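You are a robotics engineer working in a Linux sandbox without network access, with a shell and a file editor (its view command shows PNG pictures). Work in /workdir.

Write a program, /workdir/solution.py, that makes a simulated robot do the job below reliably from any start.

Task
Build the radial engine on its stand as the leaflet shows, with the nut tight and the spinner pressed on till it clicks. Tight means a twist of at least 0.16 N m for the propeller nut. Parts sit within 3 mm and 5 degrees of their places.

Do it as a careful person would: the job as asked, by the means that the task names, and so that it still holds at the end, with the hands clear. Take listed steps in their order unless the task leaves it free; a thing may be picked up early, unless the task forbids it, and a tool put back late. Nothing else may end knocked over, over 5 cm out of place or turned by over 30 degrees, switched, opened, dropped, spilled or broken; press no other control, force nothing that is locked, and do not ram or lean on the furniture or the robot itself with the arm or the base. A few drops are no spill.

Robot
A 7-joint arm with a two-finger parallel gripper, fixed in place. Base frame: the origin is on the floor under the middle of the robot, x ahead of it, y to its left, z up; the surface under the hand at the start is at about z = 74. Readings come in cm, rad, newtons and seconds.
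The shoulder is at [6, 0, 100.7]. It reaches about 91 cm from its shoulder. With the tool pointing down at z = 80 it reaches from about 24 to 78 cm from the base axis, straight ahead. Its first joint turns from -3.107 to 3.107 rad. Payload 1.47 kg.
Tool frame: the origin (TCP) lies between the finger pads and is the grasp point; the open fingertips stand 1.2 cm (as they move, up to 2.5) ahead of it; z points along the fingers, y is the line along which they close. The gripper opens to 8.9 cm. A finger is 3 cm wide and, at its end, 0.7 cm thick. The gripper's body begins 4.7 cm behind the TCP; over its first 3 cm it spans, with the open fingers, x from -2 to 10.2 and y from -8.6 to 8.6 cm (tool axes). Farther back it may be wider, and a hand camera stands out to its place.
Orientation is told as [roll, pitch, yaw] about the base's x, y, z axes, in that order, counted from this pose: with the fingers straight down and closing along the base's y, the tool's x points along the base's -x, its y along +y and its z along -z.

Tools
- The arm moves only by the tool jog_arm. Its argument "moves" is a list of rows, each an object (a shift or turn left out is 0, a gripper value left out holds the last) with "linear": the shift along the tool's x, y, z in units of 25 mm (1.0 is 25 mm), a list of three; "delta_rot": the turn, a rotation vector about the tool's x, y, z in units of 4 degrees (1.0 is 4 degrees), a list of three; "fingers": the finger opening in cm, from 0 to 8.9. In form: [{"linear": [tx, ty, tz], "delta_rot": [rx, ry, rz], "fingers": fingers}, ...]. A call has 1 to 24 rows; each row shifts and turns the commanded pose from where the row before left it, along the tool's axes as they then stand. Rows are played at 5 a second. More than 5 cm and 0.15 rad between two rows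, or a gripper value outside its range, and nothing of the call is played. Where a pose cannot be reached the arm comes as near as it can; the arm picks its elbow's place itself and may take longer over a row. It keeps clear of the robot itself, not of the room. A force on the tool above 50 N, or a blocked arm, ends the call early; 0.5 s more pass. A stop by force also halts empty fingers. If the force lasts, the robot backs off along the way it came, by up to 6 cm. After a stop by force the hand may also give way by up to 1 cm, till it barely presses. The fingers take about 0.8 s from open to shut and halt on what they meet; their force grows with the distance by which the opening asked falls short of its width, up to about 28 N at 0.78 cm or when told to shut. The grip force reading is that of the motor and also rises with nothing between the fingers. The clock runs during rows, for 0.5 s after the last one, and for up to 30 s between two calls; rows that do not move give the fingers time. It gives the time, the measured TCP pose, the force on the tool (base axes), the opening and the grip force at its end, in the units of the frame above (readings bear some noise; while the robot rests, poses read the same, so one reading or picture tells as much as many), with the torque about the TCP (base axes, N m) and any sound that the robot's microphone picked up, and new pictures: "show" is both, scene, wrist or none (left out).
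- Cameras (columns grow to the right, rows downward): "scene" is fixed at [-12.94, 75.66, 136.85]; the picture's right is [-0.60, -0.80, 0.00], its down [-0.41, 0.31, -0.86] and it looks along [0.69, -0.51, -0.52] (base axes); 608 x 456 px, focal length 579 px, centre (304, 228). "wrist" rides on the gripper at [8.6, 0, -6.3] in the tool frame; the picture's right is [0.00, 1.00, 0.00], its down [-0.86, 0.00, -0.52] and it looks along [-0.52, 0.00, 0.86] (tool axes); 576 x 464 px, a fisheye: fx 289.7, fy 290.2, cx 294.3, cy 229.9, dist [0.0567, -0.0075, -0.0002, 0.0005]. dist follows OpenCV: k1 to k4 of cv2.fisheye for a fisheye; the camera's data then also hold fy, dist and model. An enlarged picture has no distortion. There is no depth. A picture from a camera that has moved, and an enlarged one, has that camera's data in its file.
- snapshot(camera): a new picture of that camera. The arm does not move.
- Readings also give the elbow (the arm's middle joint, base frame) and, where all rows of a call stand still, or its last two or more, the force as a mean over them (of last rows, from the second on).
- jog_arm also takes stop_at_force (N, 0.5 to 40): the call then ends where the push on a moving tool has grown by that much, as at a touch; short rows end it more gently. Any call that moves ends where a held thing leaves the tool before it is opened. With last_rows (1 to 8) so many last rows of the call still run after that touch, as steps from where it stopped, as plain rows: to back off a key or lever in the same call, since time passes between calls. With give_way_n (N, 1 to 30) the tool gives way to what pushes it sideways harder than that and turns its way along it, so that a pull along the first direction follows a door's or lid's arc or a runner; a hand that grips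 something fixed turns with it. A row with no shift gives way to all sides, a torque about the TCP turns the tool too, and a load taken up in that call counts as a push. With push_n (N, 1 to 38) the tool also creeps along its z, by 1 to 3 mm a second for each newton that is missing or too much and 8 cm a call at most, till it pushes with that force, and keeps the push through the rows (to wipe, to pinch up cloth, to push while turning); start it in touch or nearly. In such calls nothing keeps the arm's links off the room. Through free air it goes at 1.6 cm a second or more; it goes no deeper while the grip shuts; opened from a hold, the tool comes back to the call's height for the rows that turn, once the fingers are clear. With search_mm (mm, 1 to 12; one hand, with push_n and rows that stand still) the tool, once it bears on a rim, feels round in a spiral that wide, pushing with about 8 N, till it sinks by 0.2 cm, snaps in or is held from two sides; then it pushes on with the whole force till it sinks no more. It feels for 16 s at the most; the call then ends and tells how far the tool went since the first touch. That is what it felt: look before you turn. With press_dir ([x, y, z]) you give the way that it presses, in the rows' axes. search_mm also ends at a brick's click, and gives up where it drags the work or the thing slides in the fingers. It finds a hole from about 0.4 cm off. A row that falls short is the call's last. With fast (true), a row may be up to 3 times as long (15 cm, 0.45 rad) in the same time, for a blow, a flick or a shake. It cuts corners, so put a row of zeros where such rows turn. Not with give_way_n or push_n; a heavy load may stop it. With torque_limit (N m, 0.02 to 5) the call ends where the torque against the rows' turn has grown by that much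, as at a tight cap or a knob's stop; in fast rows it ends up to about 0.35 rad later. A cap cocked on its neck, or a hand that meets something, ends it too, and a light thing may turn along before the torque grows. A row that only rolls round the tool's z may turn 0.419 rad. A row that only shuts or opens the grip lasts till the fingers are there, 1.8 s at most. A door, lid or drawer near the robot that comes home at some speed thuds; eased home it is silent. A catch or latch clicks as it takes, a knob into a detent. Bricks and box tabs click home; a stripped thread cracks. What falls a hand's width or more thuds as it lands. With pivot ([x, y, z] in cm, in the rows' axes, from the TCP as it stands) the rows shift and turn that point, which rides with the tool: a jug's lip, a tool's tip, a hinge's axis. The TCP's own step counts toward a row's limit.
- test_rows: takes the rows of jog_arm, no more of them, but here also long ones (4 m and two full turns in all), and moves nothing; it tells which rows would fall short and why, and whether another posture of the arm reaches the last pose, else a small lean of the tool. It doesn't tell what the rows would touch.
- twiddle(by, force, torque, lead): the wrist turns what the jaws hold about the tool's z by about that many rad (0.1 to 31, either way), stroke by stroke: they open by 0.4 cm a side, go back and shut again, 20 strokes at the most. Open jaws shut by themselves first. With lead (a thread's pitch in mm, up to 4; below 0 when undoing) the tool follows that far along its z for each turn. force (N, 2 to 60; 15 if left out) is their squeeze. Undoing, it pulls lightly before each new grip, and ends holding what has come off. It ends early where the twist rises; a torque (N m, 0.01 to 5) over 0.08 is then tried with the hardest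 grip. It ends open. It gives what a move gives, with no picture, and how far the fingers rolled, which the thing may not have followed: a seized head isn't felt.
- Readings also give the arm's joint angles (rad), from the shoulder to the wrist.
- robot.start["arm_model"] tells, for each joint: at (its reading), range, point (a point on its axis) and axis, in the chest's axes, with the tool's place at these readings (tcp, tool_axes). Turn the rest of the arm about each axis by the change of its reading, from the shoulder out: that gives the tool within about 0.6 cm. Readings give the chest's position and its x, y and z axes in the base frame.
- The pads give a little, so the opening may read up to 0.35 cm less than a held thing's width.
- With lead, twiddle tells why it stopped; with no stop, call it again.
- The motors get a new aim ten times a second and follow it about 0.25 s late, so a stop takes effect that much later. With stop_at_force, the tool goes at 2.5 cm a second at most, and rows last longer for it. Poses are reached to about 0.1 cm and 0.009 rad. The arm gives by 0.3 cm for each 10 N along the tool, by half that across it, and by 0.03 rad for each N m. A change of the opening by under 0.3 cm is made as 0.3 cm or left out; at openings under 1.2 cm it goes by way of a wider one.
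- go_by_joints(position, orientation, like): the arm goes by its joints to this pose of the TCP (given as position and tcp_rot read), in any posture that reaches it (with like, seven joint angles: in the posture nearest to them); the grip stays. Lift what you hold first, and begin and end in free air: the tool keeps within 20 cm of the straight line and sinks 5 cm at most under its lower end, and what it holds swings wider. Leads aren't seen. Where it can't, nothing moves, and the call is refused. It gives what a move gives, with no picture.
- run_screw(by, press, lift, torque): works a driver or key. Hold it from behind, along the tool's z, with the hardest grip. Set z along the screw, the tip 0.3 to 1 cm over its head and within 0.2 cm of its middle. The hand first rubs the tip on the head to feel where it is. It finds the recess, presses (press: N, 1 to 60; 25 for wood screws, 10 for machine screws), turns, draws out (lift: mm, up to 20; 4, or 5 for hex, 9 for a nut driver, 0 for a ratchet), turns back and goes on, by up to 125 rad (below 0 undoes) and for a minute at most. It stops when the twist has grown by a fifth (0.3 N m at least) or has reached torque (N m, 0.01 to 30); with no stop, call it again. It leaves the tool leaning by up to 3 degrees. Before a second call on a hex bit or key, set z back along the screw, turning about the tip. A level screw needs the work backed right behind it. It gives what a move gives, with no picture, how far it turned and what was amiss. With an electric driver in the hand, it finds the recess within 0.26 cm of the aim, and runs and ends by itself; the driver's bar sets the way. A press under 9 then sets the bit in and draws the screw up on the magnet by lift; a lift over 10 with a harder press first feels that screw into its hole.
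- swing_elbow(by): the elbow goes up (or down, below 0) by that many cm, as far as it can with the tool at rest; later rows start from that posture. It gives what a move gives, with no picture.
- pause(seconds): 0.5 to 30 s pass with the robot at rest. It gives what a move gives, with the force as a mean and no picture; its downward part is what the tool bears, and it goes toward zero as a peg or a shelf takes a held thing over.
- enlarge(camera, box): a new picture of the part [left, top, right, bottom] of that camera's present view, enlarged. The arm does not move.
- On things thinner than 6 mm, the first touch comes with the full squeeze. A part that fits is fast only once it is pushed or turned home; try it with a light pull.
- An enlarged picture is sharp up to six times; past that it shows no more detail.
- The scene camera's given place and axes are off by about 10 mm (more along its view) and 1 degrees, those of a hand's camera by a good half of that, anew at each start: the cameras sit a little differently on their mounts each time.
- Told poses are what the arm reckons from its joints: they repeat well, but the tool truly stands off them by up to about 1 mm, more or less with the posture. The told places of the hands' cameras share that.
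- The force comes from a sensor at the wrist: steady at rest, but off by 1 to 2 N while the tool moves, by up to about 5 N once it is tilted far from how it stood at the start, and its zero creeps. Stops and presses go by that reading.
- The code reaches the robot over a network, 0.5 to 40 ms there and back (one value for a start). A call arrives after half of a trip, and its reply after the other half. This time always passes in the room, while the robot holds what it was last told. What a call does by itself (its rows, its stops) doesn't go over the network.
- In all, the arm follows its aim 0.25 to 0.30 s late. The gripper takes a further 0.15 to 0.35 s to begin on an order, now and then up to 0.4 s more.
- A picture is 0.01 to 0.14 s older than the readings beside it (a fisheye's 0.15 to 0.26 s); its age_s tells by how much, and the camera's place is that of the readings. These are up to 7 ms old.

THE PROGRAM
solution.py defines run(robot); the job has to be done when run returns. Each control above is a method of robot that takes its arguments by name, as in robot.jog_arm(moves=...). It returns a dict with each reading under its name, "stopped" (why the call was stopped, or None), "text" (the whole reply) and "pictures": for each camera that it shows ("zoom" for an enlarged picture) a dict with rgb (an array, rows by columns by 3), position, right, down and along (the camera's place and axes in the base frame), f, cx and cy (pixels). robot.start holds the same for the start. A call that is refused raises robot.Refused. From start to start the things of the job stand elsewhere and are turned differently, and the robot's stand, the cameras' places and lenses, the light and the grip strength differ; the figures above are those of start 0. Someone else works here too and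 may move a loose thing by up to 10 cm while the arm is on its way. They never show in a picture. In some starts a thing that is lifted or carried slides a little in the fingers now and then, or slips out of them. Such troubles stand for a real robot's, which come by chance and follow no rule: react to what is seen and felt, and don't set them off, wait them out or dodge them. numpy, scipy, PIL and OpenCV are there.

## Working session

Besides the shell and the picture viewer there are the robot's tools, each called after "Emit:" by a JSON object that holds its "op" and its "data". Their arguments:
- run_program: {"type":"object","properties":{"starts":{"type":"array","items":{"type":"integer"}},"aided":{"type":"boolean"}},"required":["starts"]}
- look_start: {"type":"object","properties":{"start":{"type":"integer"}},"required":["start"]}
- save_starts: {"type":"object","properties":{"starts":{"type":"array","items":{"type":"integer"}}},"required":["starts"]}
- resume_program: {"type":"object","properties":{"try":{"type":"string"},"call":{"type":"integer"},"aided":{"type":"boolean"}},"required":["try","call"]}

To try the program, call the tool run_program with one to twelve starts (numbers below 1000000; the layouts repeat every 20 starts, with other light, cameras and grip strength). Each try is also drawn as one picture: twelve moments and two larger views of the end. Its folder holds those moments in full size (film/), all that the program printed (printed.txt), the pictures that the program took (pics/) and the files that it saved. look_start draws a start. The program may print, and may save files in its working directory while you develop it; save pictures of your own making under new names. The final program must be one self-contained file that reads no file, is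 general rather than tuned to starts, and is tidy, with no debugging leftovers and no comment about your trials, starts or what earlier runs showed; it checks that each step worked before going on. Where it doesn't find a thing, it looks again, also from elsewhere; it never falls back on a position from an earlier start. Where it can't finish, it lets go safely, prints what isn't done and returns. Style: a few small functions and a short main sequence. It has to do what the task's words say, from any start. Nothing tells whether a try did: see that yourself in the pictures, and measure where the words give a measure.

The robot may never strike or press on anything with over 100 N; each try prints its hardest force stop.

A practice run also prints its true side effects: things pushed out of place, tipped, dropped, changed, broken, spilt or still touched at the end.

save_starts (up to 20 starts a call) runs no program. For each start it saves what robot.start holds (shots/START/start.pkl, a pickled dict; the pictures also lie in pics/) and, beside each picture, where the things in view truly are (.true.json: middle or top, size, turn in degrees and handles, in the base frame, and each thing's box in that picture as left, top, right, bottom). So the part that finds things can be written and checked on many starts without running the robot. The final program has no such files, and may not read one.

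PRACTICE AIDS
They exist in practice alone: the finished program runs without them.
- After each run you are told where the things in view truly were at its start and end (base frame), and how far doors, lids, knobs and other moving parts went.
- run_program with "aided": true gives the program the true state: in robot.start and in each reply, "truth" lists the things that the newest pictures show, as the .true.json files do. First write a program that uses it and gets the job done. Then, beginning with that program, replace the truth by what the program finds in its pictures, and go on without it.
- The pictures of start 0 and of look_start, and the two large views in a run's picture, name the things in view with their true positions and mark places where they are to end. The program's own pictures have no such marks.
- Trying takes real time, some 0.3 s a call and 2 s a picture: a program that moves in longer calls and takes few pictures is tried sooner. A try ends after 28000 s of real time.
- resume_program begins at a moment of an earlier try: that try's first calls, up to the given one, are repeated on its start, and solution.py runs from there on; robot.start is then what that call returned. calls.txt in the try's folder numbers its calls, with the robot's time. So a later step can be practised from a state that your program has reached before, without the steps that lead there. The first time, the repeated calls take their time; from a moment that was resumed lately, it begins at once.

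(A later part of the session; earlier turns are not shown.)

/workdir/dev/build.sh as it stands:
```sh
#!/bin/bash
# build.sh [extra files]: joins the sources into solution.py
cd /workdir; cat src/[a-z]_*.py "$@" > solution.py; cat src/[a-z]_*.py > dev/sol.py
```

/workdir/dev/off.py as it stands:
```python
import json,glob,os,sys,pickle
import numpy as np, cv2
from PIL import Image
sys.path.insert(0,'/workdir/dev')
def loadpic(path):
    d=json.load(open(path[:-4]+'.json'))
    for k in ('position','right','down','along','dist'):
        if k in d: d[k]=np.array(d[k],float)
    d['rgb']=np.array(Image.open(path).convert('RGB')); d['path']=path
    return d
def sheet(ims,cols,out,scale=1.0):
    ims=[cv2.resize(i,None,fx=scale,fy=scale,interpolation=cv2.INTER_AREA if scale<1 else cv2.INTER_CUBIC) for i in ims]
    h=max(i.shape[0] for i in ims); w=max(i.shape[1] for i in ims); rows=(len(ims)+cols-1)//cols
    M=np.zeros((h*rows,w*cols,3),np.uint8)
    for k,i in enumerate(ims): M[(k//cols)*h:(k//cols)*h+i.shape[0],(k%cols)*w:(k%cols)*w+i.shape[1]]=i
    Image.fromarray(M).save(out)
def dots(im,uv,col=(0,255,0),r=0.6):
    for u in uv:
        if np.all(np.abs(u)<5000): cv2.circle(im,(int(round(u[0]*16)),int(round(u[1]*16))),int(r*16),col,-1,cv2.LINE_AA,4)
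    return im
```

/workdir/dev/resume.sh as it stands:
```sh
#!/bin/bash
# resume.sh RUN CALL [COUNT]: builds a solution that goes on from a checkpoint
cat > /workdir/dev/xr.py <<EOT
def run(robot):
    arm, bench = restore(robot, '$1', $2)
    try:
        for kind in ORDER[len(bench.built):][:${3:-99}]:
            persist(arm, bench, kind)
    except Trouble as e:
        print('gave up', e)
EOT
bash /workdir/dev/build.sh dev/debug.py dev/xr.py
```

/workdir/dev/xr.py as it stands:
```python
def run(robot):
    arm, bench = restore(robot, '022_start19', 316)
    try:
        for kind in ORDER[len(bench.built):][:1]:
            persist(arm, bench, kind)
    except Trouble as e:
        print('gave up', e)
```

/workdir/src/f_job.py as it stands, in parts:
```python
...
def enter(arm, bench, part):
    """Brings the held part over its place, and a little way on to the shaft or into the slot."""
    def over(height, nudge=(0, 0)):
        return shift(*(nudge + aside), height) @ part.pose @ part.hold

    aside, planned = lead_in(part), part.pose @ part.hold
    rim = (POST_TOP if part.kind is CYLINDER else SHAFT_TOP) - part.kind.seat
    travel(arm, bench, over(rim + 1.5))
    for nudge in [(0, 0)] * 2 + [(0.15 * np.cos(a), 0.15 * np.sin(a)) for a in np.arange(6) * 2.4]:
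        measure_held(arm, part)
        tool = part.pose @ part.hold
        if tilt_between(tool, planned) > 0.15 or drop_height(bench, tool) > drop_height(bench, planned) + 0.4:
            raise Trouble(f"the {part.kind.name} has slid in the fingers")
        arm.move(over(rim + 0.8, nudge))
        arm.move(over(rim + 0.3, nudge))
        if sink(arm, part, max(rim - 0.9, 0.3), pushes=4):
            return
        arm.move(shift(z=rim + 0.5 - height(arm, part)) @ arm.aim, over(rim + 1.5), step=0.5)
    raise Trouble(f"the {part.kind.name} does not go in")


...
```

```bash
cd /workdir; bash dev/resume.sh 041_start50 620
```

```text
(no output)
```

Emit:
{"op": "resume_program", "data": {"try": "runs/041_start50", "call": 620, "aided": true}}

```text
start 50: the program ran to its end; ended at 1429 s after 96 calls; force stops 0; side effects: none; picture: runs/042_start50/film.png
truly, at the start (base frame, cm): exhaust ring middle [61.9, 41.3, 74.7], turned -30.0 degrees; cam gear middle [68.7, 26.7, 75.7], turned 105.0 degrees; nose case middle [78.0, 34.8, 75.5], turned 92.0 degrees; ignition ring middle [73.7, 17.0, 74.5], turned 104.0 degrees; drive washer middle [51.8, 20.7, 74.5], turned -119.0 degrees; two-blade propeller middle [38.5, 70.8, 74.6], turned 139.0 degrees; pressure washer middle [64.6, 15.9, 74.4], turned -104.0 degrees; engine cylinder middle [7.9, 69.8, 75.2], turned 137.0 degrees; engine cylinder middle [33.4, 57.7, 75.2], turned -177.0 degrees; engine cylinder middle [24.2, 72.5, 75.2], turned 96.0 degrees; engine cylinder middle [16.1, 59.8, 75.2], turned -94.0 degrees; engine cylinder middle [46.7, 30.6, 75.2], turned -103.0 degrees; engine cylinder middle [38.9, 39.4, 75.2], turned 157.0 degrees; engine cylinder middle [32.1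, 66.8, 75.2], turned 25.0 degrees; propeller nut middle [47.0, 40.1, 74.5], turned 148.0 degrees; spinner middle [56.9, 30.0, 75.4], turned 48.0 degrees
truly, at the end (base frame, cm): exhaust ring middle [43.9, 50.9, 76.3], turned -4.0 degrees; nose case middle [43.9, 50.9, 81.5], turned 75.0 degrees; ignition ring middle [43.9, 50.9, 81.3], turned 151.0 degrees; drive washer middle [43.9, 50.9, 83.5], turned -89.0 degrees; two-blade propeller middle [43.8, 50.9, 84.6], turned 135.0 degrees; pressure washer middle [43.8, 51.0, 85.7], turned -60.0 degrees; engine cylinder middle [47.9, 55.0, 78.7], turned 45.0 degrees; engine cylinder middle [39.0, 54.0, 78.7], turned 148.0 degrees; engine cylinder middle [41.9, 45.4, 78.7], turned -109.0 degrees; engine cylinder middle [38.4, 49.0, 78.7], turned -161.0 degrees; engine cylinder middle [46.9, 46.0, 78.7], turned -58.0 degrees; engine cylinder middle [43.2, 56.7, 78.7], turned 96.0 degrees; engine cylinder middle [49.6, 50.2, 78.7], turned -6.0 degrees; propeller nut middle [43.8, 50.9, 86.7], turned -179.0 degrees; spinner middle [43.8, 50.9, 88.8], turned 76.0 degrees; crankcase stand middle [43.8, 50.9, 81.1], turned -45.0 degrees
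```

```bash
cd /workdir; grep -v STOP runs/042_start50/log.txt | cut -c1-170 | head -24; grep -E "TROUBLE" -B4 runs/041_start{44,50,53}/log.txt | grep -B4 "slid in" | grep -v STOP | cut -c1-200
```

```text
[620 t1132] CHECKPOINT propeller nut
[624 t1140]   fit propeller nut q=0.78 d=[-0.15  0.01 -0.  ] r(deg)=[-0.  0.  0.] err [0.01 0.2  0.05] yaw 0.0 truetilt 0
[630 t1156]   fit propeller nut q=0.75 d=[ 0.01 -0.02 -0.  ] r(deg)=[-0.  0.  0.] err [0.01 0.18 0.05] yaw 0.0 truetilt 0
[635 t1165] take (0.0s) propeller nut post [ 0.77 57.32 77.08  2.6  -0.   -0.2 ] w 2.73 q [ 1.19  0.59 -0.46  1.95  0.68  0.57  2.09] F [0.1, -0.6, -0.2]
[635 t1165] plan_lift (0.0s) aside 0.0 3
[641 t1176] set_down (0.0s) post [ 0.77 51.69 84.85  2.58  0.   -0.2 ] w 4.33 q [ 1.36  0.27 -0.63  2.18  0.46  0.62  2.21] F [0.1, -0.7, -1.0]
[645 t1181]   fit propeller nut q=0.78 d=[ 0.03  0.04 -0.  ] r(deg)=[-0. -0.  0.] err [0.06 0.17 0.05] yaw 0.0 truetilt 0
[650 t1188] take (0.0s) propeller nut post [ 0.79 53.3  76.71  1.82  0.    0.  ] w 2.79 q [ 1.23  0.56 -0.46  1.97  0.38  0.7   1.56] F [-0.1, -0.5, -0.6]
[650 t1188] plan_lift (0.0s) aside 0.0 3
[654 t1194]   fit propeller nut q=0.86 d=[-0.03 -0.07 -0.03] r(deg)=[0.39 0.5  0.01] err [-0.03  0.19  0.03] yaw 0.0 truetilt 0
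[657 t1199] sink (0.0s) True goal 1.30 h 1.32
[657 t1199] enter (0.4s) post [ 0.93 63.56 90.09  1.46 -0.01 -0.01] w 2.79 q [ 1.18  0.67 -0.36  1.33  0.24  1.2   1.33] F [-0.2, -0.5, -1.0]
[658 t1200]     feel False left [-0.08 -0.03  0.85] F [-0.4, -0.5, -0.3] M [0.07, -0.02, 0.03]
[666 t1212]   TEXT twiddle fingers rolled: 13.998 | strokes: 6
[668 t1268]   TEXT twiddle fingers rolled: 13.998 | strokes: 6
[670 t1323]   TEXT twiddle fingers rolled: 9.652 | strokes: 6 | stopped: the twist at the wrist rose to the torque asked for
[672 t1374] tighten (0.1s) 
[674 t1376]   fit propeller nut q=0.76 d=[-0.01  0.01  0.11] r(deg)=[ 1.4  -0.64 -0.  ] err [0.05 0.19 0.  ] yaw 0.0 truetilt 0
[674 t1376] install (5.1s) =====propeller nut
[674 t1376] CHECKPOINT spinner
[678 t1383]   fit spinner q=0.81 d=[-0.12  0.03 -0.  ] r(deg)=[-0. -0.  0.] err [0.11 0.2  0.05] yaw 0.0 truetilt 0
[683 t1390] take (0.0s) spinner post [ 0.54 59.3  76.69 -0.26  0.    0.  ] w 2.69 q [ 0.38  0.68  0.19  1.7  -0.16  0.78 -0.16] F [-0.2, -0.3, -0.5]
[683 t1390] plan_lift (0.0s) aside 0.0 3
[687 t1398]   fit spinner q=0.86 d=[-0.15  0.09  0.  ] r(deg)=[-0.61  0.65 -0.  ] err [-0.04  0.14 -0.08] yaw 0.0 truetilt 0
runs/041_start44/log.txt-[140 t288]   fit cylinder q=0.84 d=[-0.07  0.   -0.  ] r(deg)=[ 0.   -0.    3.46] err [ 0.11 -0.02 -0.  ] yaw -0.2 truetilt 0
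runs/041_start44/log.txt-[145 t295] take (0.0s) cylinder post [ 0.55 47.69 76.8   1.73 -0.   -0.  ] w 2.49 q [ 0.57  0.36 -0.02  2.22  0.02  0.56  1.72] F [0.0, -0.4, -0.2]
runs/041_start44/log.txt-[145 t295] plan_lift (0.0s) aside 0.0 3
runs/041_start44/log.txt-[149 t302]   fit cylinder q=0.82 d=[-0.05 -0.04  0.62] r(deg)=[ 0.53 13.96 -0.27] err [ 0.06 -0.02  0.11] yaw -0.1 truetilt 13
runs/041_start44/log.txt:[149 t302] enter TROUBLE the cylinder has slid in the fingers post [ 0.23 62.17 84.31  1.13  0.   -0.  ] w 2.49 q [ 0.29  0.64 -0.07  1.51  0.05  0.99  1.1 ] F [-0.1, -0.3, -0
--
runs/041_start50/log.txt-[337 t593]   fit cylinder q=0.78 d=[ 0.04  0.09 -0.  ] r(deg)=[ 0.    0.   -0.33] err [-0.1   0.12 -0.  ] yaw -0.7 truetilt 0
runs/041_start50/log.txt-[342 t600] take (0.0s) cylinder post [ 1.41 62.67 76.84 -0.83 -0.   -0.  ] w 2.52 q [ 1.07  0.83  0.45  1.5  -0.43  0.91 -0.58] F [-0.3, 0.0, -0.2]
runs/041_start50/log.txt-[342 t600] plan_lift (0.0s) aside 0.0 3
runs/041_start50/log.txt-[346 t608]   fit cylinder q=0.74 d=[0.05 0.   0.87] r(deg)=[-0.09 18.7   0.07] err [0.19 0.33 0.19] yaw 0.1 truetilt 18
runs/041_start50/log.txt:[346 t608] enter TROUBLE the cylinder has slid in the fingers post [ 0.92 70.82 84.75  0.13 -0.   -0.  ] w 2.48 q [ 0.85  1.07  0.16  0.76 -0.15  1.33  0.18] F [-0.1, 0.2, 5.3
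--
runs/041_start53/log.txt-[209 t366]   fit cylinder q=0.78 d=[-0.11 -0.15 -0.  ] r(deg)=[-0.   -0.    0.01] err [-0.05  0.04 -0.  ] yaw 0.2 truetilt 0
runs/041_start53/log.txt-[214 t373] take (0.0s) cylinder post [ 0.67 59.68 76.76  1.54 -0.    0.01] w 2.52 q [ 1.04  0.73 -0.44  1.67  0.39  0.83  1.3 ] F [-0.1, 0.3, 0.4]
runs/041_start53/log.txt-[214 t373] plan_lift (0.0s) aside 0.0 3
runs/041_start53/log.txt-[218 t381]   fit cylinder q=0.76 d=[-0.14  0.09  1.06] r(deg)=[-0.59 13.18 -0.73] err [-0.03  0.04  0.12] yaw -0.2 truetilt 11
runs/041_start53/log.txt:[218 t381] enter TROUBLE the cylinder has slid in the fingers post [ 0.18 44.96 84.45  1.98 -0.   -0.01] w 2.52 q [ 1.08  0.18 -0.91  2.29  0.22  0.75  1.81] F [-2.0, -0.7, 7.
```

```bash
cd /workdir; sed -i 's/travel(arm, bench, over(rim + 1.5))/travel(arm, bench, over(rim + 2.2))/' src/f_job.py; ls v pics | head -60 | tr '\n' ' '; ls runs/002_start0/pics | grep png | tr '\n' ' '; ls runs/003_start0/pics | grep png | tr '\n' ' '
```

```text
pics:  v: a.png b.png 000_scene.png 000_wrist.png 001_zoom.png 002_zoom.png 003_zoom.png 004_zoom.png 005_zoom.png 006_zoom.png 007_zoom.png 008_zoom.png 009_zoom.png 010_zoom.png 011_zoom.png 000_scene.png 000_wrist.png 003_wrist.png 004_zoom.png 007_wrist.png 008_zoom.png 010_wrist.png 011_zoom.png 014_wrist.png 015_zoom.png 018_wrist.png 019_zoom.png 020_zoom.png 024_wrist.png 025_zoom.png 026_zoom.png 029_wrist.png 030_zoom.png 031_zoom.png 
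```

```bash
cd /workdir; cat > dev/x6.py <<'E'
from PIL import Image
def run(robot):
    tiles = []
    for box in ([100, 100, 220, 190], [200, 80, 320, 170], [120, 160, 240, 250], [215, 140, 335, 230]):
        tiles.append(robot.enlarge(camera='scene', box=box)['pictures']['zoom']['rgb'])
    Image.fromarray(np.vstack([np.hstack(tiles[:2]), np.hstack(tiles[2:])])).save('leaf.png')
E
python3 - <<'E'
import sys; sys.path.insert(0,'/workdir/dev')
from off import *
ims=[np.array(Image.open(f'/workdir/runs/002_start0/pics/{i:03d}_zoom.png').convert('RGB')) for i in range(1,12)]
sheet(ims,4,'/workdir/v/a.png',0.8)
E
```

```text
(no output)
```

View /workdir/v/a.png

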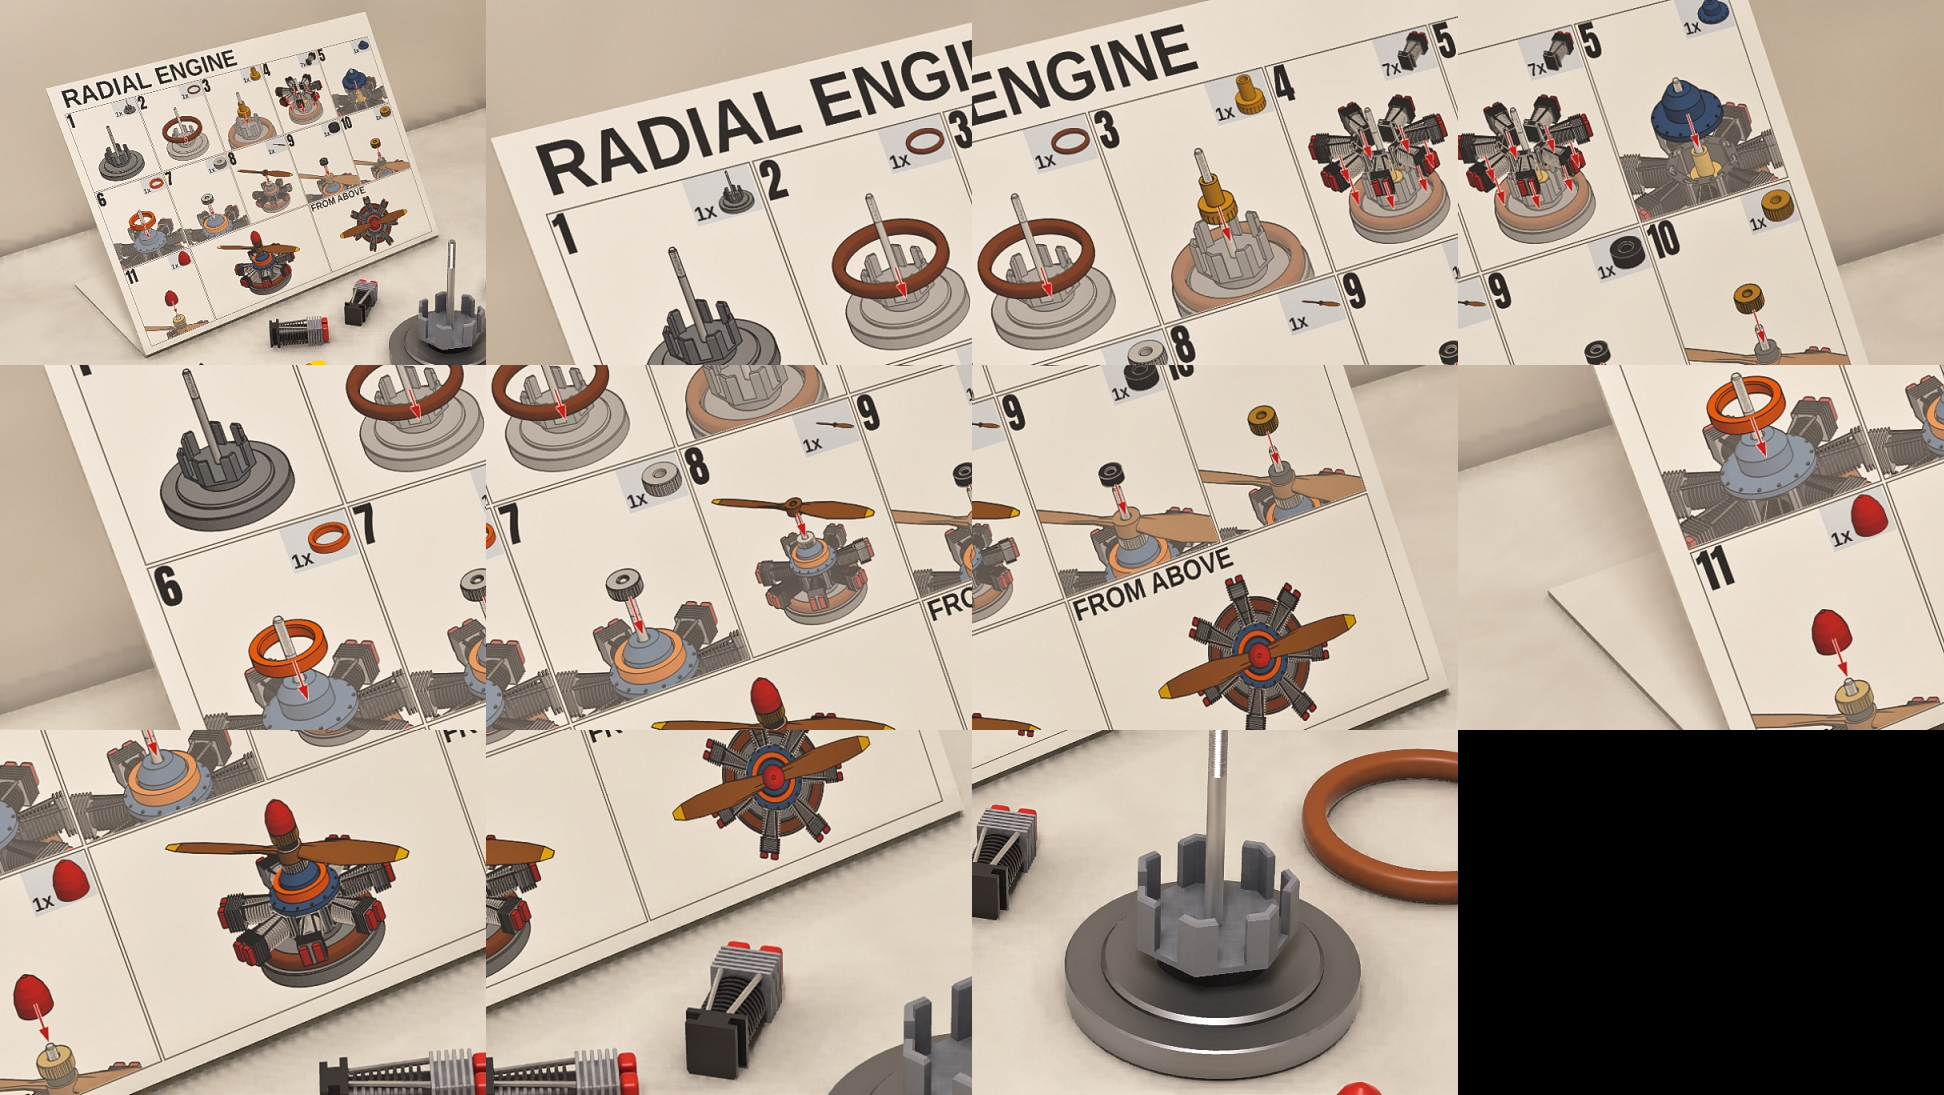

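```bash
cd /workdir; bash dev/build.sh dev/debug.py
```

```text
(no output)
```

Emit:
{"op": "run_program", "data": {"starts": [55,56,57,58,59,60,61,62,63,64,65,66], "aided": true}}

```text
start 55: the program ran to its end; ended at 1180 s after 599 calls; force stops 0; side effects: none; picture: runs/043_start55/film.png
truly, at the start (base frame, cm): exhaust ring middle [56.3, 4.3, 74.7], turned -89.0 degrees; cam gear middle [50.9, 31.8, 75.7], turned -159.0 degrees; nose case middle [37.5, -2.5, 75.5], turned 92.0 degrees; ignition ring middle [39.9, -18.0, 74.5], turned -32.0 degrees; drive washer middle [51.0, -7.2, 74.5], turned -57.0 degrees; two-blade propeller middle [60.8, 44.6, 74.6], turned -88.0 degrees; pressure washer middle [67.8, -1.2, 74.4], turned 127.0 degrees; engine cylinder middle [66.9, 31.9, 75.2], turned 73.0 degrees; engine cylinder middle [67.5, 54.0, 75.2], turned 16.0 degrees; engine cylinder middle [57.8, 63.9, 75.2], turned 91.0 degrees; engine cylinder middle [43.9, 61.3, 75.2], turned 90.0 degrees; engine cylinder middle [37.9, 18.9, 75.2], turned 132.0 degrees; engine cylinder middle [41.8, 48.6, 75.2], turned 62.0 degrees; engine cylinder middle [42.3, 28.2, 75.2], turned 82.0 degrees; propeller nut middle [66.1, 16.2, 74.5], turned -155.0 degrees; spinner middle [38.1, 4.8, 75.4], turned 170.0 degrees
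truly, at the end (base frame, cm): exhaust ring middle [52.0, 19.9, 76.3], turned -87.0 degrees; nose case middle [52.0, 20.0, 81.5], turned 123.0 degrees; ignition ring middle [52.0, 20.0, 81.3], turned 14.0 degrees; drive washer middle [52.0, 20.0, 83.5], turned -27.0 degrees; two-blade propeller middle [52.0, 20.0, 84.6], turned -90.0 degrees; pressure washer middle [52.0, 20.0, 85.7], turned 67.0 degrees; engine cylinder middle [57.8, 20.0, 78.7], turned 0.0 degrees; engine cylinder middle [50.7, 14.4, 78.7], turned -103.0 degrees; engine cylinder middle [46.8, 17.5, 78.7], turned -154.0 degrees; engine cylinder middle [46.8, 22.5, 78.7], turned 154.0 degrees; engine cylinder middle [50.7, 25.6, 78.7], turned 103.0 degrees; engine cylinder middle [55.6, 15.5, 78.7], turned -51.0 degrees; engine cylinder middle [55.6, 24.6, 78.7], turned 51.0 degrees; propeller nut middle [52.0, 20.0, 86.7], turned -142.0 degrees; spinner middle [52.0, 20.0, 88.8], turned -175.0 degrees; crankcase stand middle [52.0, 20.0, 81.1], turned -90.0 degrees
Trouble: the cylinder has slid in the fingers
The engine is built.

start 56: the program ran to its end; ended at 1238 s after 619 calls; force stops 0; side effects: none; picture: runs/043_start56/film.png
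truly, at the start (base frame, cm): exhaust ring middle [60.1, 19.8, 74.7], turned -45.0 degrees; cam gear middle [47.5, 13.8, 75.7], turned -153.0 degrees; nose case middle [70.4, 12.1, 75.5], turned 139.0 degrees; ignition ring middle [62.8, 1.5, 74.5], turned 166.0 degrees; drive washer middle [50.4, 7.0, 74.5], turned -132.0 degrees; two-blade propeller middle [33.2, 53.7, 74.6], turned -45.0 degrees; pressure washer middle [57.6, 7.5, 74.4], turned -155.0 degrees; engine cylinder middle [20.2, 34.5, 75.2], turned 15.0 degrees; engine cylinder middle [14.7, 50.7, 75.2], turned -49.0 degrees; engine cylinder middle [24.1, 52.5, 75.2], turned -8.0 degrees; engine cylinder middle [33.4, 37.8, 75.2], turned 78.0 degrees; engine cylinder middle [40.3, 16.5, 75.2], turned 55.0 degrees; engine cylinder middle [31.0, 67.5, 75.2], turned 9.0 degrees; engine cylinder middle [30.2, 24.6, 75.2], turned 167.0 degrees; propeller nut middle [70.1, 26.1, 74.5], turned 149.0 degrees; spinner middle [70.7, -1.4, 75.4], turned -55.0 degrees
truly, at the end (base frame, cm): exhaust ring middle [43.9, 29.8, 76.3], turned -5.0 degrees; nose case middle [43.9, 29.7, 81.5], turned 168.0 degrees; ignition ring middle [43.8, 29.7, 81.3], turned -163.0 degrees; drive washer middle [43.9, 29.7, 83.5], turned -102.0 degrees; two-blade propeller middle [43.8, 29.7, 84.6], turned -46.0 degrees; pressure washer middle [43.8, 29.7, 85.7], turned -125.0 degrees; engine cylinder middle [49.6, 29.0, 78.7], turned -6.0 degrees; engine cylinder middle [42.0, 24.2, 78.7], turned -109.0 degrees; engine cylinder middle [46.9, 24.8, 78.7], turned -58.0 degrees; engine cylinder middle [47.9, 33.8, 78.7], turned 45.0 degrees; engine cylinder middle [38.4, 27.8, 78.7], turned -161.0 degrees; engine cylinder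 middle [43.2, 35.4, 78.7], turned 96.0 degrees; engine cylinder middle [38.9, 32.7, 78.7], turned 148.0 degrees; propeller nut middle [43.8, 29.7, 86.7], turned 168.0 degrees; spinner middle [43.8, 29.7, 88.8], turned -10.0 degrees; crankcase stand middle [43.8, 29.7, 81.1], turned -45.0 degrees
Trouble: no cam gear where it was expected
Trouble: the cam gear was missed
Trouble: no cylinder where it was expected
The engine is built.

start 57: the program ran to its end; ended at 1056 s after 548 calls; force stops 0; side effects: none; picture: runs/043_start57/film.png
truly, at the start (base frame, cm): exhaust ring middle [48.9, 31.2, 74.7], turned -31.0 degrees; cam gear middle [39.6, 24.1, 75.7], turned -167.0 degrees; nose case middle [41.1, 14.1, 75.5], turned 57.0 degrees; ignition ring middle [66.1, 22.8, 74.5], turned 165.0 degrees; drive washer middle [31.3, 23.4, 74.5], turned -152.0 degrees; two-blade propeller middle [22.9, 65.4, 74.6], turned -49.0 degrees; pressure washer middle [51.1, 10.3, 74.4], turned 65.0 degrees; engine cylinder middle [4.7, 72.1, 75.2], turned 125.0 degrees; engine cylinder middle [13.2, 42.3, 75.2], turned -72.0 degrees; engine cylinder middle [18.4, 51.9, 75.2], turned -59.0 degrees; engine cylinder middle [-4.3, 72.0, 75.2], turned -83.0 degrees; engine cylinder middle [23.7, 55.8, 75.2], turned -51.0 degrees; engine cylinder middle [26.8, 79.8, 75.2], turned 176.0 degrees; engine cylinder middle [4.3, 57.6, 75.2], turned 126.0 degrees; propeller nut middle [56.4, 18.8, 74.5], turned 100.0 degrees; spinner middle [45.1, 47.0, 75.4], turned 37.0 degrees
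truly, at the end (base frame, cm): exhaust ring middle [29.7, 43.8, 76.3], turned 21.0 degrees; nose case middle [29.7, 43.8, 81.5], turned 102.0 degrees; ignition ring middle [29.7, 43.9, 81.3], turned -148.0 degrees; drive washer middle [29.7, 43.9, 83.5], turned -136.0 degrees; two-blade propeller middle [29.7, 43.9, 84.6], turned -46.0 degrees; pressure washer middle [29.7, 43.9, 85.7], turned 124.0 degrees; engine cylinder middle [24.2, 41.9, 78.7], turned -161.0 degrees; engine cylinder middle [33.8, 47.9, 78.7], turned 45.0 degrees; engine cylinder middle [32.8, 38.9, 78.7], turned -58.0 degrees; engine cylinder middle [27.8, 38.4, 78.7], turned -109.0 degrees; engine cylinder middle [35.4, 43.2, 78.7], turned -6.0 degrees; engine cylinder middle [24.8, 46.9, 78.7], turned 148.0 degrees; engine cylinder middle [29.0, 49.6, 78.7], turned 96.0 degrees; propeller nut middle [29.7, 43.8, 86.7], turned 147.0 degrees; spinner middle [29.7, 43.8, 88.8], turned 52.0 degrees; crankcase stand middle [29.7, 43.8, 81.1], turned -45.0 degrees
The engine is built.

start 58: the program ran to its end; ended at 1226 s after 600 calls; force stops 0; side effects: none; picture: runs/043_start58/film.png
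truly, at the start (base frame, cm): exhaust ring middle [49.9, -1.2, 74.7], turned -80.0 degrees; cam gear middle [59.3, 9.9, 75.7], turned -21.0 degrees; nose case middle [35.7, -6.9, 75.5], turned -61.0 degrees; ignition ring middle [60.0, -14.5, 74.5], turned 6.0 degrees; drive washer middle [42.0, -21.1, 74.5], turned -160.0 degrees; two-blade propeller middle [60.3, 32.7, 74.6], turned -97.0 degrees; pressure washer middle [68.3, -15.1, 74.4], turned -172.0 degrees; engine cylinder middle [34.2, 17.8, 75.2], turned -24.0 degrees; engine cylinder middle [37.0, 40.0, 75.2], turned -59.0 degrees; engine cylinder middle [44.2, 49.9, 75.2], turned -69.0 degrees; engine cylinder middle [37.9, 57.5, 75.2], turned -114.0 degrees; engine cylinder middle [30.4, 44.8, 75.2], turned -89.0 degrees; engine cylinder middle [45.8, 31.8, 75.2], turned -65.0 degrees; engine cylinder middle [50.5, 42.9, 75.2], turned 100.0 degrees; propeller nut middle [56.1, -30.0, 74.5], turned 163.0 degrees; spinner middle [50.8, -16.4, 75.4], turned -157.0 degrees
truly, at the end (base frame, cm): exhaust ring middle [47.0, 15.1, 76.3], turned -80.0 degrees; nose case middle [47.0, 15.0, 81.5], turned -30.0 degrees; ignition ring middle [47.0, 14.9, 81.3], turned -172.0 degrees; drive washer middle [47.0, 15.0, 83.5], turned -114.0 degrees; two-blade propeller middle [47.0, 15.0, 84.6], turned -90.0 degrees; pressure washer middle [47.0, 15.0, 85.7], turned -128.0 degrees; engine cylinder middle [50.6, 10.5, 78.7], turned -51.0 degrees; engine cylinder middle [52.8, 15.0, 78.7], turned 0.0 degrees; engine cylinder middle [41.8, 12.5, 78.7], turned -154.0 degrees; engine cylinder middle [41.8, 17.5, 78.7], turned 154.0 degrees; engine cylinder middle [50.6, 19.5, 78.7], turned 51.0 degrees; engine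 cylinder middle [45.7, 9.4, 78.7], turned -103.0 degrees; engine cylinder middle [45.7, 20.6, 78.7], turned 103.0 degrees; propeller nut middle [47.0, 15.0, 86.7], turned -152.0 degrees; spinner middle [47.0, 15.0, 88.8], turned -112.0 degrees; leaflet middle [76.8, 10.0, 87.3], turned -90.0 degrees
Trouble: the ignition ring has slid in the fingers
Trouble: the ignition ring has slid in the fingers
The engine is built.

start 59: the program ran to its end; ended at 1139 s after 576 calls; force stops 0; side effects: none; picture: runs/043_start59/film.png
truly, at the start (base frame, cm): exhaust ring middle [73.5, 32.2, 74.7], turned 36.0 degrees; cam gear middle [14.3, 54.3, 75.7], turned 55.0 degrees; nose case middle [63.4, 7.8, 75.5], turned 132.0 degrees; ignition ring middle [31.4, 23.9, 74.5], turned 14.0 degrees; drive washer middle [57.2, 29.2, 74.5], turned -130.0 degrees; two-blade propeller middle [19.0, 78.4, 74.6], turned -45.0 degrees; pressure washer middle [56.1, 10.4, 74.4], turned 130.0 degrees; engine cylinder middle [31.5, 64.5, 75.2], turned -53.0 degrees; engine cylinder middle [9.8, 61.9, 75.2], turned 173.0 degrees; engine cylinder middle [12.4, 70.2, 75.2], turned 90.0 degrees; engine cylinder middle [24.7, 56.4, 75.2], turned -143.0 degrees; engine cylinder middle [41.1, 57.4, 75.2], turned -78.0 degrees; engine cylinder middle [39.2, 33.4, 75.2], turned -105.0 degrees; engine cylinder middle [7.1, 79.1, 75.2], turned -123.0 degrees; propeller nut middle [46.5, 20.7, 74.5], turned 141.0 degrees; spinner middle [57.6, 40.9, 75.4], turned -8.0 degrees
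truly, at the end (base frame, cm): exhaust ring middle [33.2, 47.4, 76.3], turned 76.0 degrees; nose case middle [33.2, 47.3, 81.5], turned -169.0 degrees; ignition ring middle [33.2, 47.4, 81.3], turned 30.0 degrees; drive washer middle [33.2, 47.4, 83.5], turned -99.0 degrees; two-blade propeller middle [33.3, 47.4, 84.6], turned -45.0 degrees; pressure washer middle [33.2, 47.4, 85.7], turned 176.0 degrees; engine cylinder middle [37.3, 51.5, 78.7], turned 45.0 degrees; engine cylinder middle [32.6, 53.1, 78.7], turned 96.0 degrees; engine cylinder middle [27.8, 45.5, 78.7], turned -161.0 degrees; engine cylinder middle [28.3, 50.4, 78.7], turned 148.0 degrees; engine cylinder middle [39.0, 46.7, 78.7], turned -6.0 degrees; engine cylinder middle [36.3, 42.5, 78.7], turned -58.0 degrees; engine cylinder middle [31.3, 41.9, 78.7], turned -109.0 degrees; propeller nut middle [33.2, 47.4, 86.7], turned 171.0 degrees; spinner middle [33.2, 47.4, 88.8], turned 6.0 degrees; crankcase stand middle [33.2, 47.4, 81.1], turned -45.0 degrees
Trouble: the cylinder was missed
The engine is built.

start 60: the program ran to its end; ended at 1216 s after 598 calls; force stops 0; side effects: none; picture: runs/043_start60/film.png
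truly, at the start (base frame, cm): exhaust ring middle [55.4, 3.5, 74.7], turned -147.0 degrees; cam gear middle [39.0, -16.2, 75.7], turned -39.0 degrees; nose case middle [40.3, -3.1, 75.5], turned 31.0 degrees; ignition ring middle [65.3, -12.5, 74.5], turned -83.0 degrees; drive washer middle [57.9, -17.6, 74.5], turned 101.0 degrees; two-blade propeller middle [54.7, 44.9, 74.6], turned -74.0 degrees; pressure washer middle [53.4, -19.2, 74.4], turned -92.0 degrees; engine cylinder middle [40.9, 7.2, 75.2], turned 14.0 degrees; engine cylinder middle [64.9, 22.6, 75.2], turned -51.0 degrees; engine cylinder middle [42.8, 31.7, 75.2], turned -49.0 degrees; engine cylinder middle [39.2, 44.2, 75.2], turned -80.0 degrees; engine cylinder middle [64.0, 31.5, 75.2], turned -120.0 degrees; engine cylinder middle [54.8, 62.3, 75.2], turned 178.0 degrees; engine cylinder middle [62.8, 46.5, 75.2], turned 94.0 degrees; propeller nut middle [46.6, -14.4, 74.5], turned -58.0 degrees; spinner middle [40.5, 21.8, 75.4], turned -78.0 degrees
truly, at the end (base frame, cm): exhaust ring middle [52.0, 20.0, 76.3], turned -110.0 degrees; nose case middle [52.0, 20.0, 81.5], turned 60.0 degrees; ignition ring middle [52.0, 20.1, 81.3], turned -52.0 degrees; drive washer middle [52.0, 20.0, 83.5], turned 147.0 degrees; two-blade propeller middle [52.0, 20.0, 84.6], turned -90.0 degrees; pressure washer middle [52.1, 20.0, 85.7], turned -46.0 degrees; engine cylinder middle [55.6, 24.6, 78.7], turned 52.0 degrees; engine cylinder middle [55.6, 15.5, 78.7], turned -51.0 degrees; engine cylinder middle [57.8, 20.1, 78.7], turned 0.0 degrees; engine cylinder middle [50.7, 25.6, 78.7], turned 103.0 degrees; engine cylinder middle [50.7, 14.4, 78.7], turned -103.0 degrees; engine cylinder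 middle [46.8, 17.5, 78.7], turned -154.0 degrees; engine cylinder middle [46.8, 22.5, 78.7], turned 154.0 degrees; propeller nut middle [52.0, 20.0, 86.7], turned -12.0 degrees; spinner middle [52.0, 20.0, 88.8], turned -139.0 degrees; crankcase stand middle [52.0, 20.0, 81.1], turned -90.0 degrees
Trouble: the cylinder was missed
Trouble: no cylinder within reach
The engine is built.

start 61: the program ran to its end; ended at 970 s after 488 calls; force stops 0; side effects: none; picture: runs/043_start61/film.png
truly, at the start (base frame, cm): exhaust ring middle [23.6, -49.2, 74.7], turned -74.0 degrees; cam gear middle [39.7, -23.7, 75.7], turned 79.0 degrees; nose case middle [8.1, -45.2, 75.5], turned -133.0 degrees; ignition ring middle [14.8, -25.6, 74.5], turned 63.0 degrees; drive washer middle [12.4, -36.1, 74.5], turned -33.0 degrees; two-blade propeller middle [52.4, -21.2, 74.6], turned -134.0 degrees; pressure washer middle [-1.2, -47.4, 74.4], turned -27.0 degrees; engine cylinder middle [26.3, -18.8, 75.2], turned 40.0 degrees; engine cylinder middle [48.6, -13.7, 75.2], turned 31.0 degrees; engine cylinder middle [37.8, -15.2, 75.2], turned -21.0 degrees; engine cylinder middle [45.6, -3.3, 75.2], turned 15.0 degrees; engine cylinder middle [34.5, -7.6, 75.2], turned 14.0 degrees; engine cylinder middle [69.2, -25.8, 75.2], turned 176.0 degrees; engine cylinder middle [60.4, -3.7, 75.2], turned -148.0 degrees; propeller nut middle [29.2, -66.0, 74.5], turned 60.0 degrees; spinner middle [17.2, -66.5, 75.4], turned -101.0 degrees
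truly, at the end (base frame, cm): exhaust ring middle [29.6, -29.8, 76.3], turned -44.0 degrees; nose case middle [29.7, -29.7, 81.5], turned -103.0 degrees; ignition ring middle [29.7, -29.7, 81.3], turned 81.0 degrees; drive washer middle [29.7, -29.7, 83.5], turned -3.0 degrees; two-blade propeller middle [29.7, -29.7, 84.6], turned -135.0 degrees; pressure washer middle [29.7, -29.8, 85.7], turned 18.0 degrees; engine cylinder middle [35.4, -29.0, 78.7], turned 6.0 degrees; engine cylinder middle [32.8, -24.8, 78.7], turned 58.0 degrees; engine cylinder middle [33.8, -33.8, 78.7], turned -45.0 degrees; engine cylinder middle [24.8, -32.8, 78.7], turned -148.0 degrees; engine cylinder middle [29.0, -35.4, 78.7], turned -96.0 degrees; engine cylinder middle [24.2, -27.8, 78.7], turned 161.0 degrees; engine cylinder middle [27.8, -24.3, 78.7], turned 109.0 degrees; propeller nut middle [29.7, -29.7, 86.7], turned 83.0 degrees; spinner middle [29.7, -29.7, 88.8], turned -72.0 degrees; leaflet middle [55.7, -49.8, 87.3], turned -134.0 degrees
The engine is built.

start 62: the program ran to its end; ended at 1059 s after 543 calls; force stops 0; side effects: none; picture: runs/043_start62/film.png
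truly, at the start (base frame, cm): exhaust ring middle [57.3, 9.5, 74.7], turned -89.0 degrees; cam gear middle [38.7, -17.9, 75.7], turned -90.0 degrees; nose case middle [60.8, -19.0, 75.5], turned 32.0 degrees; ignition ring middle [61.2, -1.8, 74.5], turned -88.0 degrees; drive washer middle [48.6, -12.9, 74.5], turned -17.0 degrees; two-blade propeller middle [62.6, 55.5, 74.6], turned 9.0 degrees; pressure washer middle [47.9, -6.8, 74.4], turned 170.0 degrees; engine cylinder middle [63.8, 20.0, 75.2], turned -149.0 degrees; engine cylinder middle [64.5, 39.7, 75.2], turned -54.0 degrees; engine cylinder middle [43.7, 51.1, 75.2], turned 105.0 degrees; engine cylinder middle [41.8, 61.5, 75.2], turned -30.0 degrees; engine cylinder middle [53.4, 37.1, 75.2], turned 141.0 degrees; engine cylinder middle [40.0, 42.2, 75.2], turned 180.0 degrees; engine cylinder middle [52.8, 67.9, 75.2], turned 32.0 degrees; propeller nut middle [38.8, 20.0, 74.5], turned -105.0 degrees; spinner middle [38.7, 14.3, 75.4], turned -153.0 degrees
truly, at the end (base frame, cm): exhaust ring middle [52.0, 25.0, 76.3], turned -54.0 degrees; nose case middle [52.0, 25.0, 81.5], turned 75.0 degrees; ignition ring middle [52.0, 25.0, 81.3], turned -60.0 degrees; drive washer middle [52.0, 25.0, 83.5], turned 28.0 degrees; two-blade propeller middle [52.0, 25.0, 84.6], turned 91.0 degrees; pressure washer middle [52.0, 25.0, 85.7], turned -145.0 degrees; engine cylinder middle [55.6, 20.5, 78.7], turned -51.0 degrees; engine cylinder middle [46.8, 27.5, 78.7], turned 154.0 degrees; engine cylinder middle [57.8, 25.0, 78.7], turned 0.0 degrees; engine cylinder middle [50.7, 19.4, 78.7], turned -103.0 degrees; engine cylinder middle [50.7, 30.7, 78.7], turned 103.0 degrees; engine cylinder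 middle [55.6, 29.6, 78.7], turned 51.0 degrees; engine cylinder middle [46.8, 22.5, 78.7], turned -154.0 degrees; propeller nut middle [52.0, 25.0, 86.7], turned -105.0 degrees; spinner middle [52.0, 25.0, 88.8], turned -153.0 degrees; crankcase stand middle [52.0, 25.0, 81.1], turned -90.0 degrees
The engine is built.

start 63: the program ran to its end; ended at 1006 s after 510 calls; force stops 0; side effects: none; picture: runs/043_start63/film.png
truly, at the start (base frame, cm): exhaust ring middle [42.3, 36.3, 74.7], turned -42.0 degrees; cam gear middle [11.3, 42.5, 75.7], turned 98.0 degrees; nose case middle [27.8, 30.4, 75.5], turned -41.0 degrees; ignition ring middle [57.7, 10.7, 74.5], turned -30.0 degrees; drive washer middle [40.6, 21.2, 74.5], turned -176.0 degrees; two-blade propeller middle [14.4, 79.4, 74.6], turned 139.0 degrees; pressure washer middle [63.6, 25.3, 74.4], turned -126.0 degrees; engine cylinder middle [27.5, 63.3, 75.2], turned 79.0 degrees; engine cylinder middle [16.5, 36.9, 75.2], turned 122.0 degrees; engine cylinder middle [9.1, 68.0, 75.2], turned 28.0 degrees; engine cylinder middle [9.5, 52.6, 75.2], turned 73.0 degrees; engine cylinder middle [6.1, 58.8, 75.2], turned -145.0 degrees; engine cylinder middle [-1.6, 64.8, 75.2], turned 85.0 degrees; engine cylinder middle [1.6, 77.1, 75.2], turned -28.0 degrees; propeller nut middle [42.1, 14.8, 74.5], turned 96.0 degrees; spinner middle [49.0, 45.6, 75.4], turned 87.0 degrees
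truly, at the end (base frame, cm): exhaust ring middle [26.2, 47.5, 76.3], turned 8.0 degrees; nose case middle [26.2, 47.4, 81.5], turned -28.0 degrees; ignition ring middle [26.2, 47.4, 81.3], turned 31.0 degrees; drive washer middle [26.2, 47.4, 83.5], turned -147.0 degrees; two-blade propeller middle [26.2, 47.3, 84.6], turned 134.0 degrees; pressure washer middle [26.2, 47.4, 85.7], turned -81.0 degrees; engine cylinder middle [30.2, 51.5, 78.7], turned 45.0 degrees; engine cylinder middle [25.5, 53.1, 78.7], turned 96.0 degrees; engine cylinder middle [29.2, 42.5, 78.7], turned -58.0 degrees; engine cylinder middle [31.9, 46.8, 78.7], turned -6.0 degrees; engine cylinder middle [21.3, 50.5, 78.7], turned 148.0 degrees; engine cylinder middle [20.7, 45.5, 78.7], turned -161.0 degrees; engine cylinder middle [24.2, 41.9, 78.7], turned -109.0 degrees; propeller nut middle [26.2, 47.4, 86.7], turned 140.0 degrees; spinner middle [26.2, 47.4, 88.8], turned 103.0 degrees; crankcase stand middle [26.2, 47.4, 81.1], turned -45.0 degrees
The engine is built.

start 64: the program ran to its end; ended at 1000 s after 518 calls; force stops 0; side effects: none; picture: runs/043_start64/film.png
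truly, at the start (base frame, cm): exhaust ring middle [75.5, -19.1, 74.7], turned -158.0 degrees; cam gear middle [51.9, 4.6, 75.7], turned 44.0 degrees; nose case middle [57.7, -9.5, 75.5], turned -110.0 degrees; ignition ring middle [62.4, 2.4, 74.5], turned 105.0 degrees; drive washer middle [54.4, 30.1, 74.5], turned 162.0 degrees; two-blade propeller middle [70.9, 43.1, 74.6], turned -92.0 degrees; pressure washer middle [66.4, -6.9, 74.4], turned 121.0 degrees; engine cylinder middle [46.2, 26.0, 75.2], turned -68.0 degrees; engine cylinder middle [60.1, 37.3, 75.2], turned 119.0 degrees; engine cylinder middle [51.7, 48.9, 75.2], turned 63.0 degrees; engine cylinder middle [48.6, 39.2, 75.2], turned -120.0 degrees; engine cylinder middle [65.8, 34.8, 75.2], turned -88.0 degrees; engine cylinder middle [53.5, 62.9, 75.2], turned -115.0 degrees; engine cylinder middle [63.6, 54.2, 75.2], turned 131.0 degrees; propeller nut middle [45.4, -7.3, 74.5], turned 176.0 degrees; spinner middle [48.4, -15.1, 75.4], turned 172.0 degrees
truly, at the end (base frame, cm): exhaust ring middle [62.0, 20.0, 76.3], turned -118.0 degrees; nose case middle [62.0, 20.0, 81.5], turned -79.0 degrees; ignition ring middle [62.1, 20.0, 81.3], turned 120.0 degrees; drive washer middle [62.0, 20.0, 83.5], turned 147.0 degrees; two-blade propeller middle [62.0, 20.0, 84.6], turned -90.0 degrees; pressure washer middle [62.0, 20.1, 85.7], turned 150.0 degrees; engine cylinder middle [60.7, 14.4, 78.7], turned -103.0 degrees; engine cylinder middle [60.7, 25.6, 78.7], turned 103.0 degrees; engine cylinder middle [65.6, 24.5, 78.7], turned 51.0 degrees; engine cylinder middle [67.8, 20.0, 78.7], turned 0.0 degrees; engine cylinder middle [65.6, 15.5, 78.7], turned -51.0 degrees; engine cylinder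 middle [56.8, 17.5, 78.7], turned -154.0 degrees; engine cylinder middle [56.8, 22.5, 78.7], turned 154.0 degrees; propeller nut middle [62.0, 20.0, 86.7], turned -153.0 degrees; spinner middle [62.0, 20.0, 88.8], turned -143.0 degrees; crankcase stand middle [62.0, 20.0, 81.1], turned -90.0 degrees
The engine is built.

start 65: the program ran to its end; ended at 1067 s after 559 calls; force stops 0; side effects: none; picture: runs/043_start65/film.png
truly, at the start (base frame, cm): exhaust ring middle [53.5, -3.1, 74.7], turned -88.0 degrees; cam gear middle [40.3, 19.9, 75.7], turned -17.0 degrees; nose case middle [45.6, -16.6, 75.5], turned -105.0 degrees; ignition ring middle [67.0, -12.2, 74.5], turned -106.0 degrees; drive washer middle [40.8, 2.4, 74.5], turned 57.0 degrees; two-blade propeller middle [61.5, 56.7, 74.6], turned 89.0 degrees; pressure washer middle [66.8, 4.1, 74.4], turned 137.0 degrees; engine cylinder middle [55.8, 40.4, 75.2], turned 115.0 degrees; engine cylinder middle [79.0, 42.7, 75.2], turned 108.0 degrees; engine cylinder middle [67.4, 26.0, 75.2], turned 52.0 degrees; engine cylinder middle [46.0, 45.0, 75.2], turned -129.0 degrees; engine cylinder middle [39.9, 31.6, 75.2], turned -170.0 degrees; engine cylinder middle [43.0, 58.2, 75.2], turned 158.0 degrees; engine cylinder middle [54.5, 56.1, 75.2], turned 23.0 degrees; propeller nut middle [45.3, 7.8, 74.5], turned 30.0 degrees; spinner middle [55.6, 8.5, 75.4], turned 146.0 degrees
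truly, at the end (base frame, cm): exhaust ring middle [52.0, 20.0, 76.3], turned -61.0 degrees; nose case middle [52.0, 20.0, 81.5], turned -60.0 degrees; ignition ring middle [52.0, 20.0, 81.3], turned -74.0 degrees; drive washer middle [52.0, 20.0, 83.5], turned 71.0 degrees; two-blade propeller middle [52.0, 20.0, 84.6], turned 90.0 degrees; pressure washer middle [52.1, 20.1, 85.7], turned 152.0 degrees; engine cylinder middle [57.8, 20.0, 78.7], turned 0.0 degrees; engine cylinder middle [50.7, 14.4, 78.7], turned -103.0 degrees; engine cylinder middle [55.6, 24.5, 78.7], turned 51.0 degrees; engine cylinder middle [55.6, 15.5, 78.7], turned -51.0 degrees; engine cylinder middle [50.7, 25.7, 78.7], turned 103.0 degrees; engine cylinder middle [46.8, 17.5, 78.7], turned -154.0 degrees; engine cylinder middle [46.8, 22.5, 78.7], turned 154.0 degrees; propeller nut middle [52.0, 20.0, 86.7], turned 45.0 degrees; spinner middle [52.0, 20.0, 88.8], turned 163.0 degrees; crankcase stand middle [52.0, 20.0, 81.1], turned -90.0 degrees
The engine is built.

start 66: the program ran to its end; ended at 1021 s after 511 calls; force stops 0; side effects: none; picture: runs/043_start66/film.png
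truly, at the start (base frame, cm): exhaust ring middle [61.1, -8.1, 74.7], turned 0.0 degrees; cam gear middle [60.6, 21.9, 75.7], turned 169.0 degrees; nose case middle [47.1, -10.8, 75.5], turned -46.0 degrees; ignition ring middle [77.6, -24.2, 74.5], turned 134.0 degrees; drive washer middle [55.0, -24.6, 74.5], turned -137.0 degrees; two-blade propeller middle [66.9, 34.7, 74.6], turned -93.0 degrees; pressure washer middle [54.4, -31.4, 74.4], turned 92.0 degrees; engine cylinder middle [45.2, 11.5, 75.2], turned -95.0 degrees; engine cylinder middle [53.2, 22.6, 75.2], turned -176.0 degrees; engine cylinder middle [46.4, 35.1, 75.2], turned -167.0 degrees; engine cylinder middle [49.2, 49.1, 75.2], turned 84.0 degrees; engine cylinder middle [55.6, 27.6, 75.2], turned 168.0 degrees; engine cylinder middle [77.2, 40.2, 75.2], turned -116.0 degrees; engine cylinder middle [42.1, 50.5, 75.2], turned 49.0 degrees; propeller nut middle [73.2, -1.6, 74.5], turned 163.0 degrees; spinner middle [48.7, -20.3, 75.4], turned -157.0 degrees
truly, at the end (base frame, cm): exhaust ring middle [57.0, 10.1, 76.3], turned 52.0 degrees; nose case middle [57.0, 10.0, 81.5], turned -17.0 degrees; ignition ring middle [57.0, 10.0, 81.3], turned 163.0 degrees; drive washer middle [57.0, 10.0, 83.5], turned -92.0 degrees; two-blade propeller middle [57.0, 10.0, 84.6], turned -90.0 degrees; pressure washer middle [57.0, 10.0, 85.7], turned 137.0 degrees; engine cylinder middle [55.7, 4.4, 78.7], turned -103.0 degrees; engine cylinder middle [55.7, 15.7, 78.7], turned 103.0 degrees; engine cylinder middle [51.8, 12.5, 78.7], turned 154.0 degrees; engine cylinder middle [62.8, 10.0, 78.7], turned 0.0 degrees; engine cylinder middle [60.6, 14.5, 78.7], turned 51.0 degrees; engine cylinder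 middle [60.6, 5.5, 78.7], turned -51.0 degrees; engine cylinder middle [51.8, 7.5, 78.7], turned -154.0 degrees; propeller nut middle [57.0, 10.0, 86.7], turned -122.0 degrees; spinner middle [57.0, 10.0, 88.8], turned -127.0 degrees; crankcase stand middle [57.0, 10.0, 81.1], turned -90.0 degrees
The engine is built.
```

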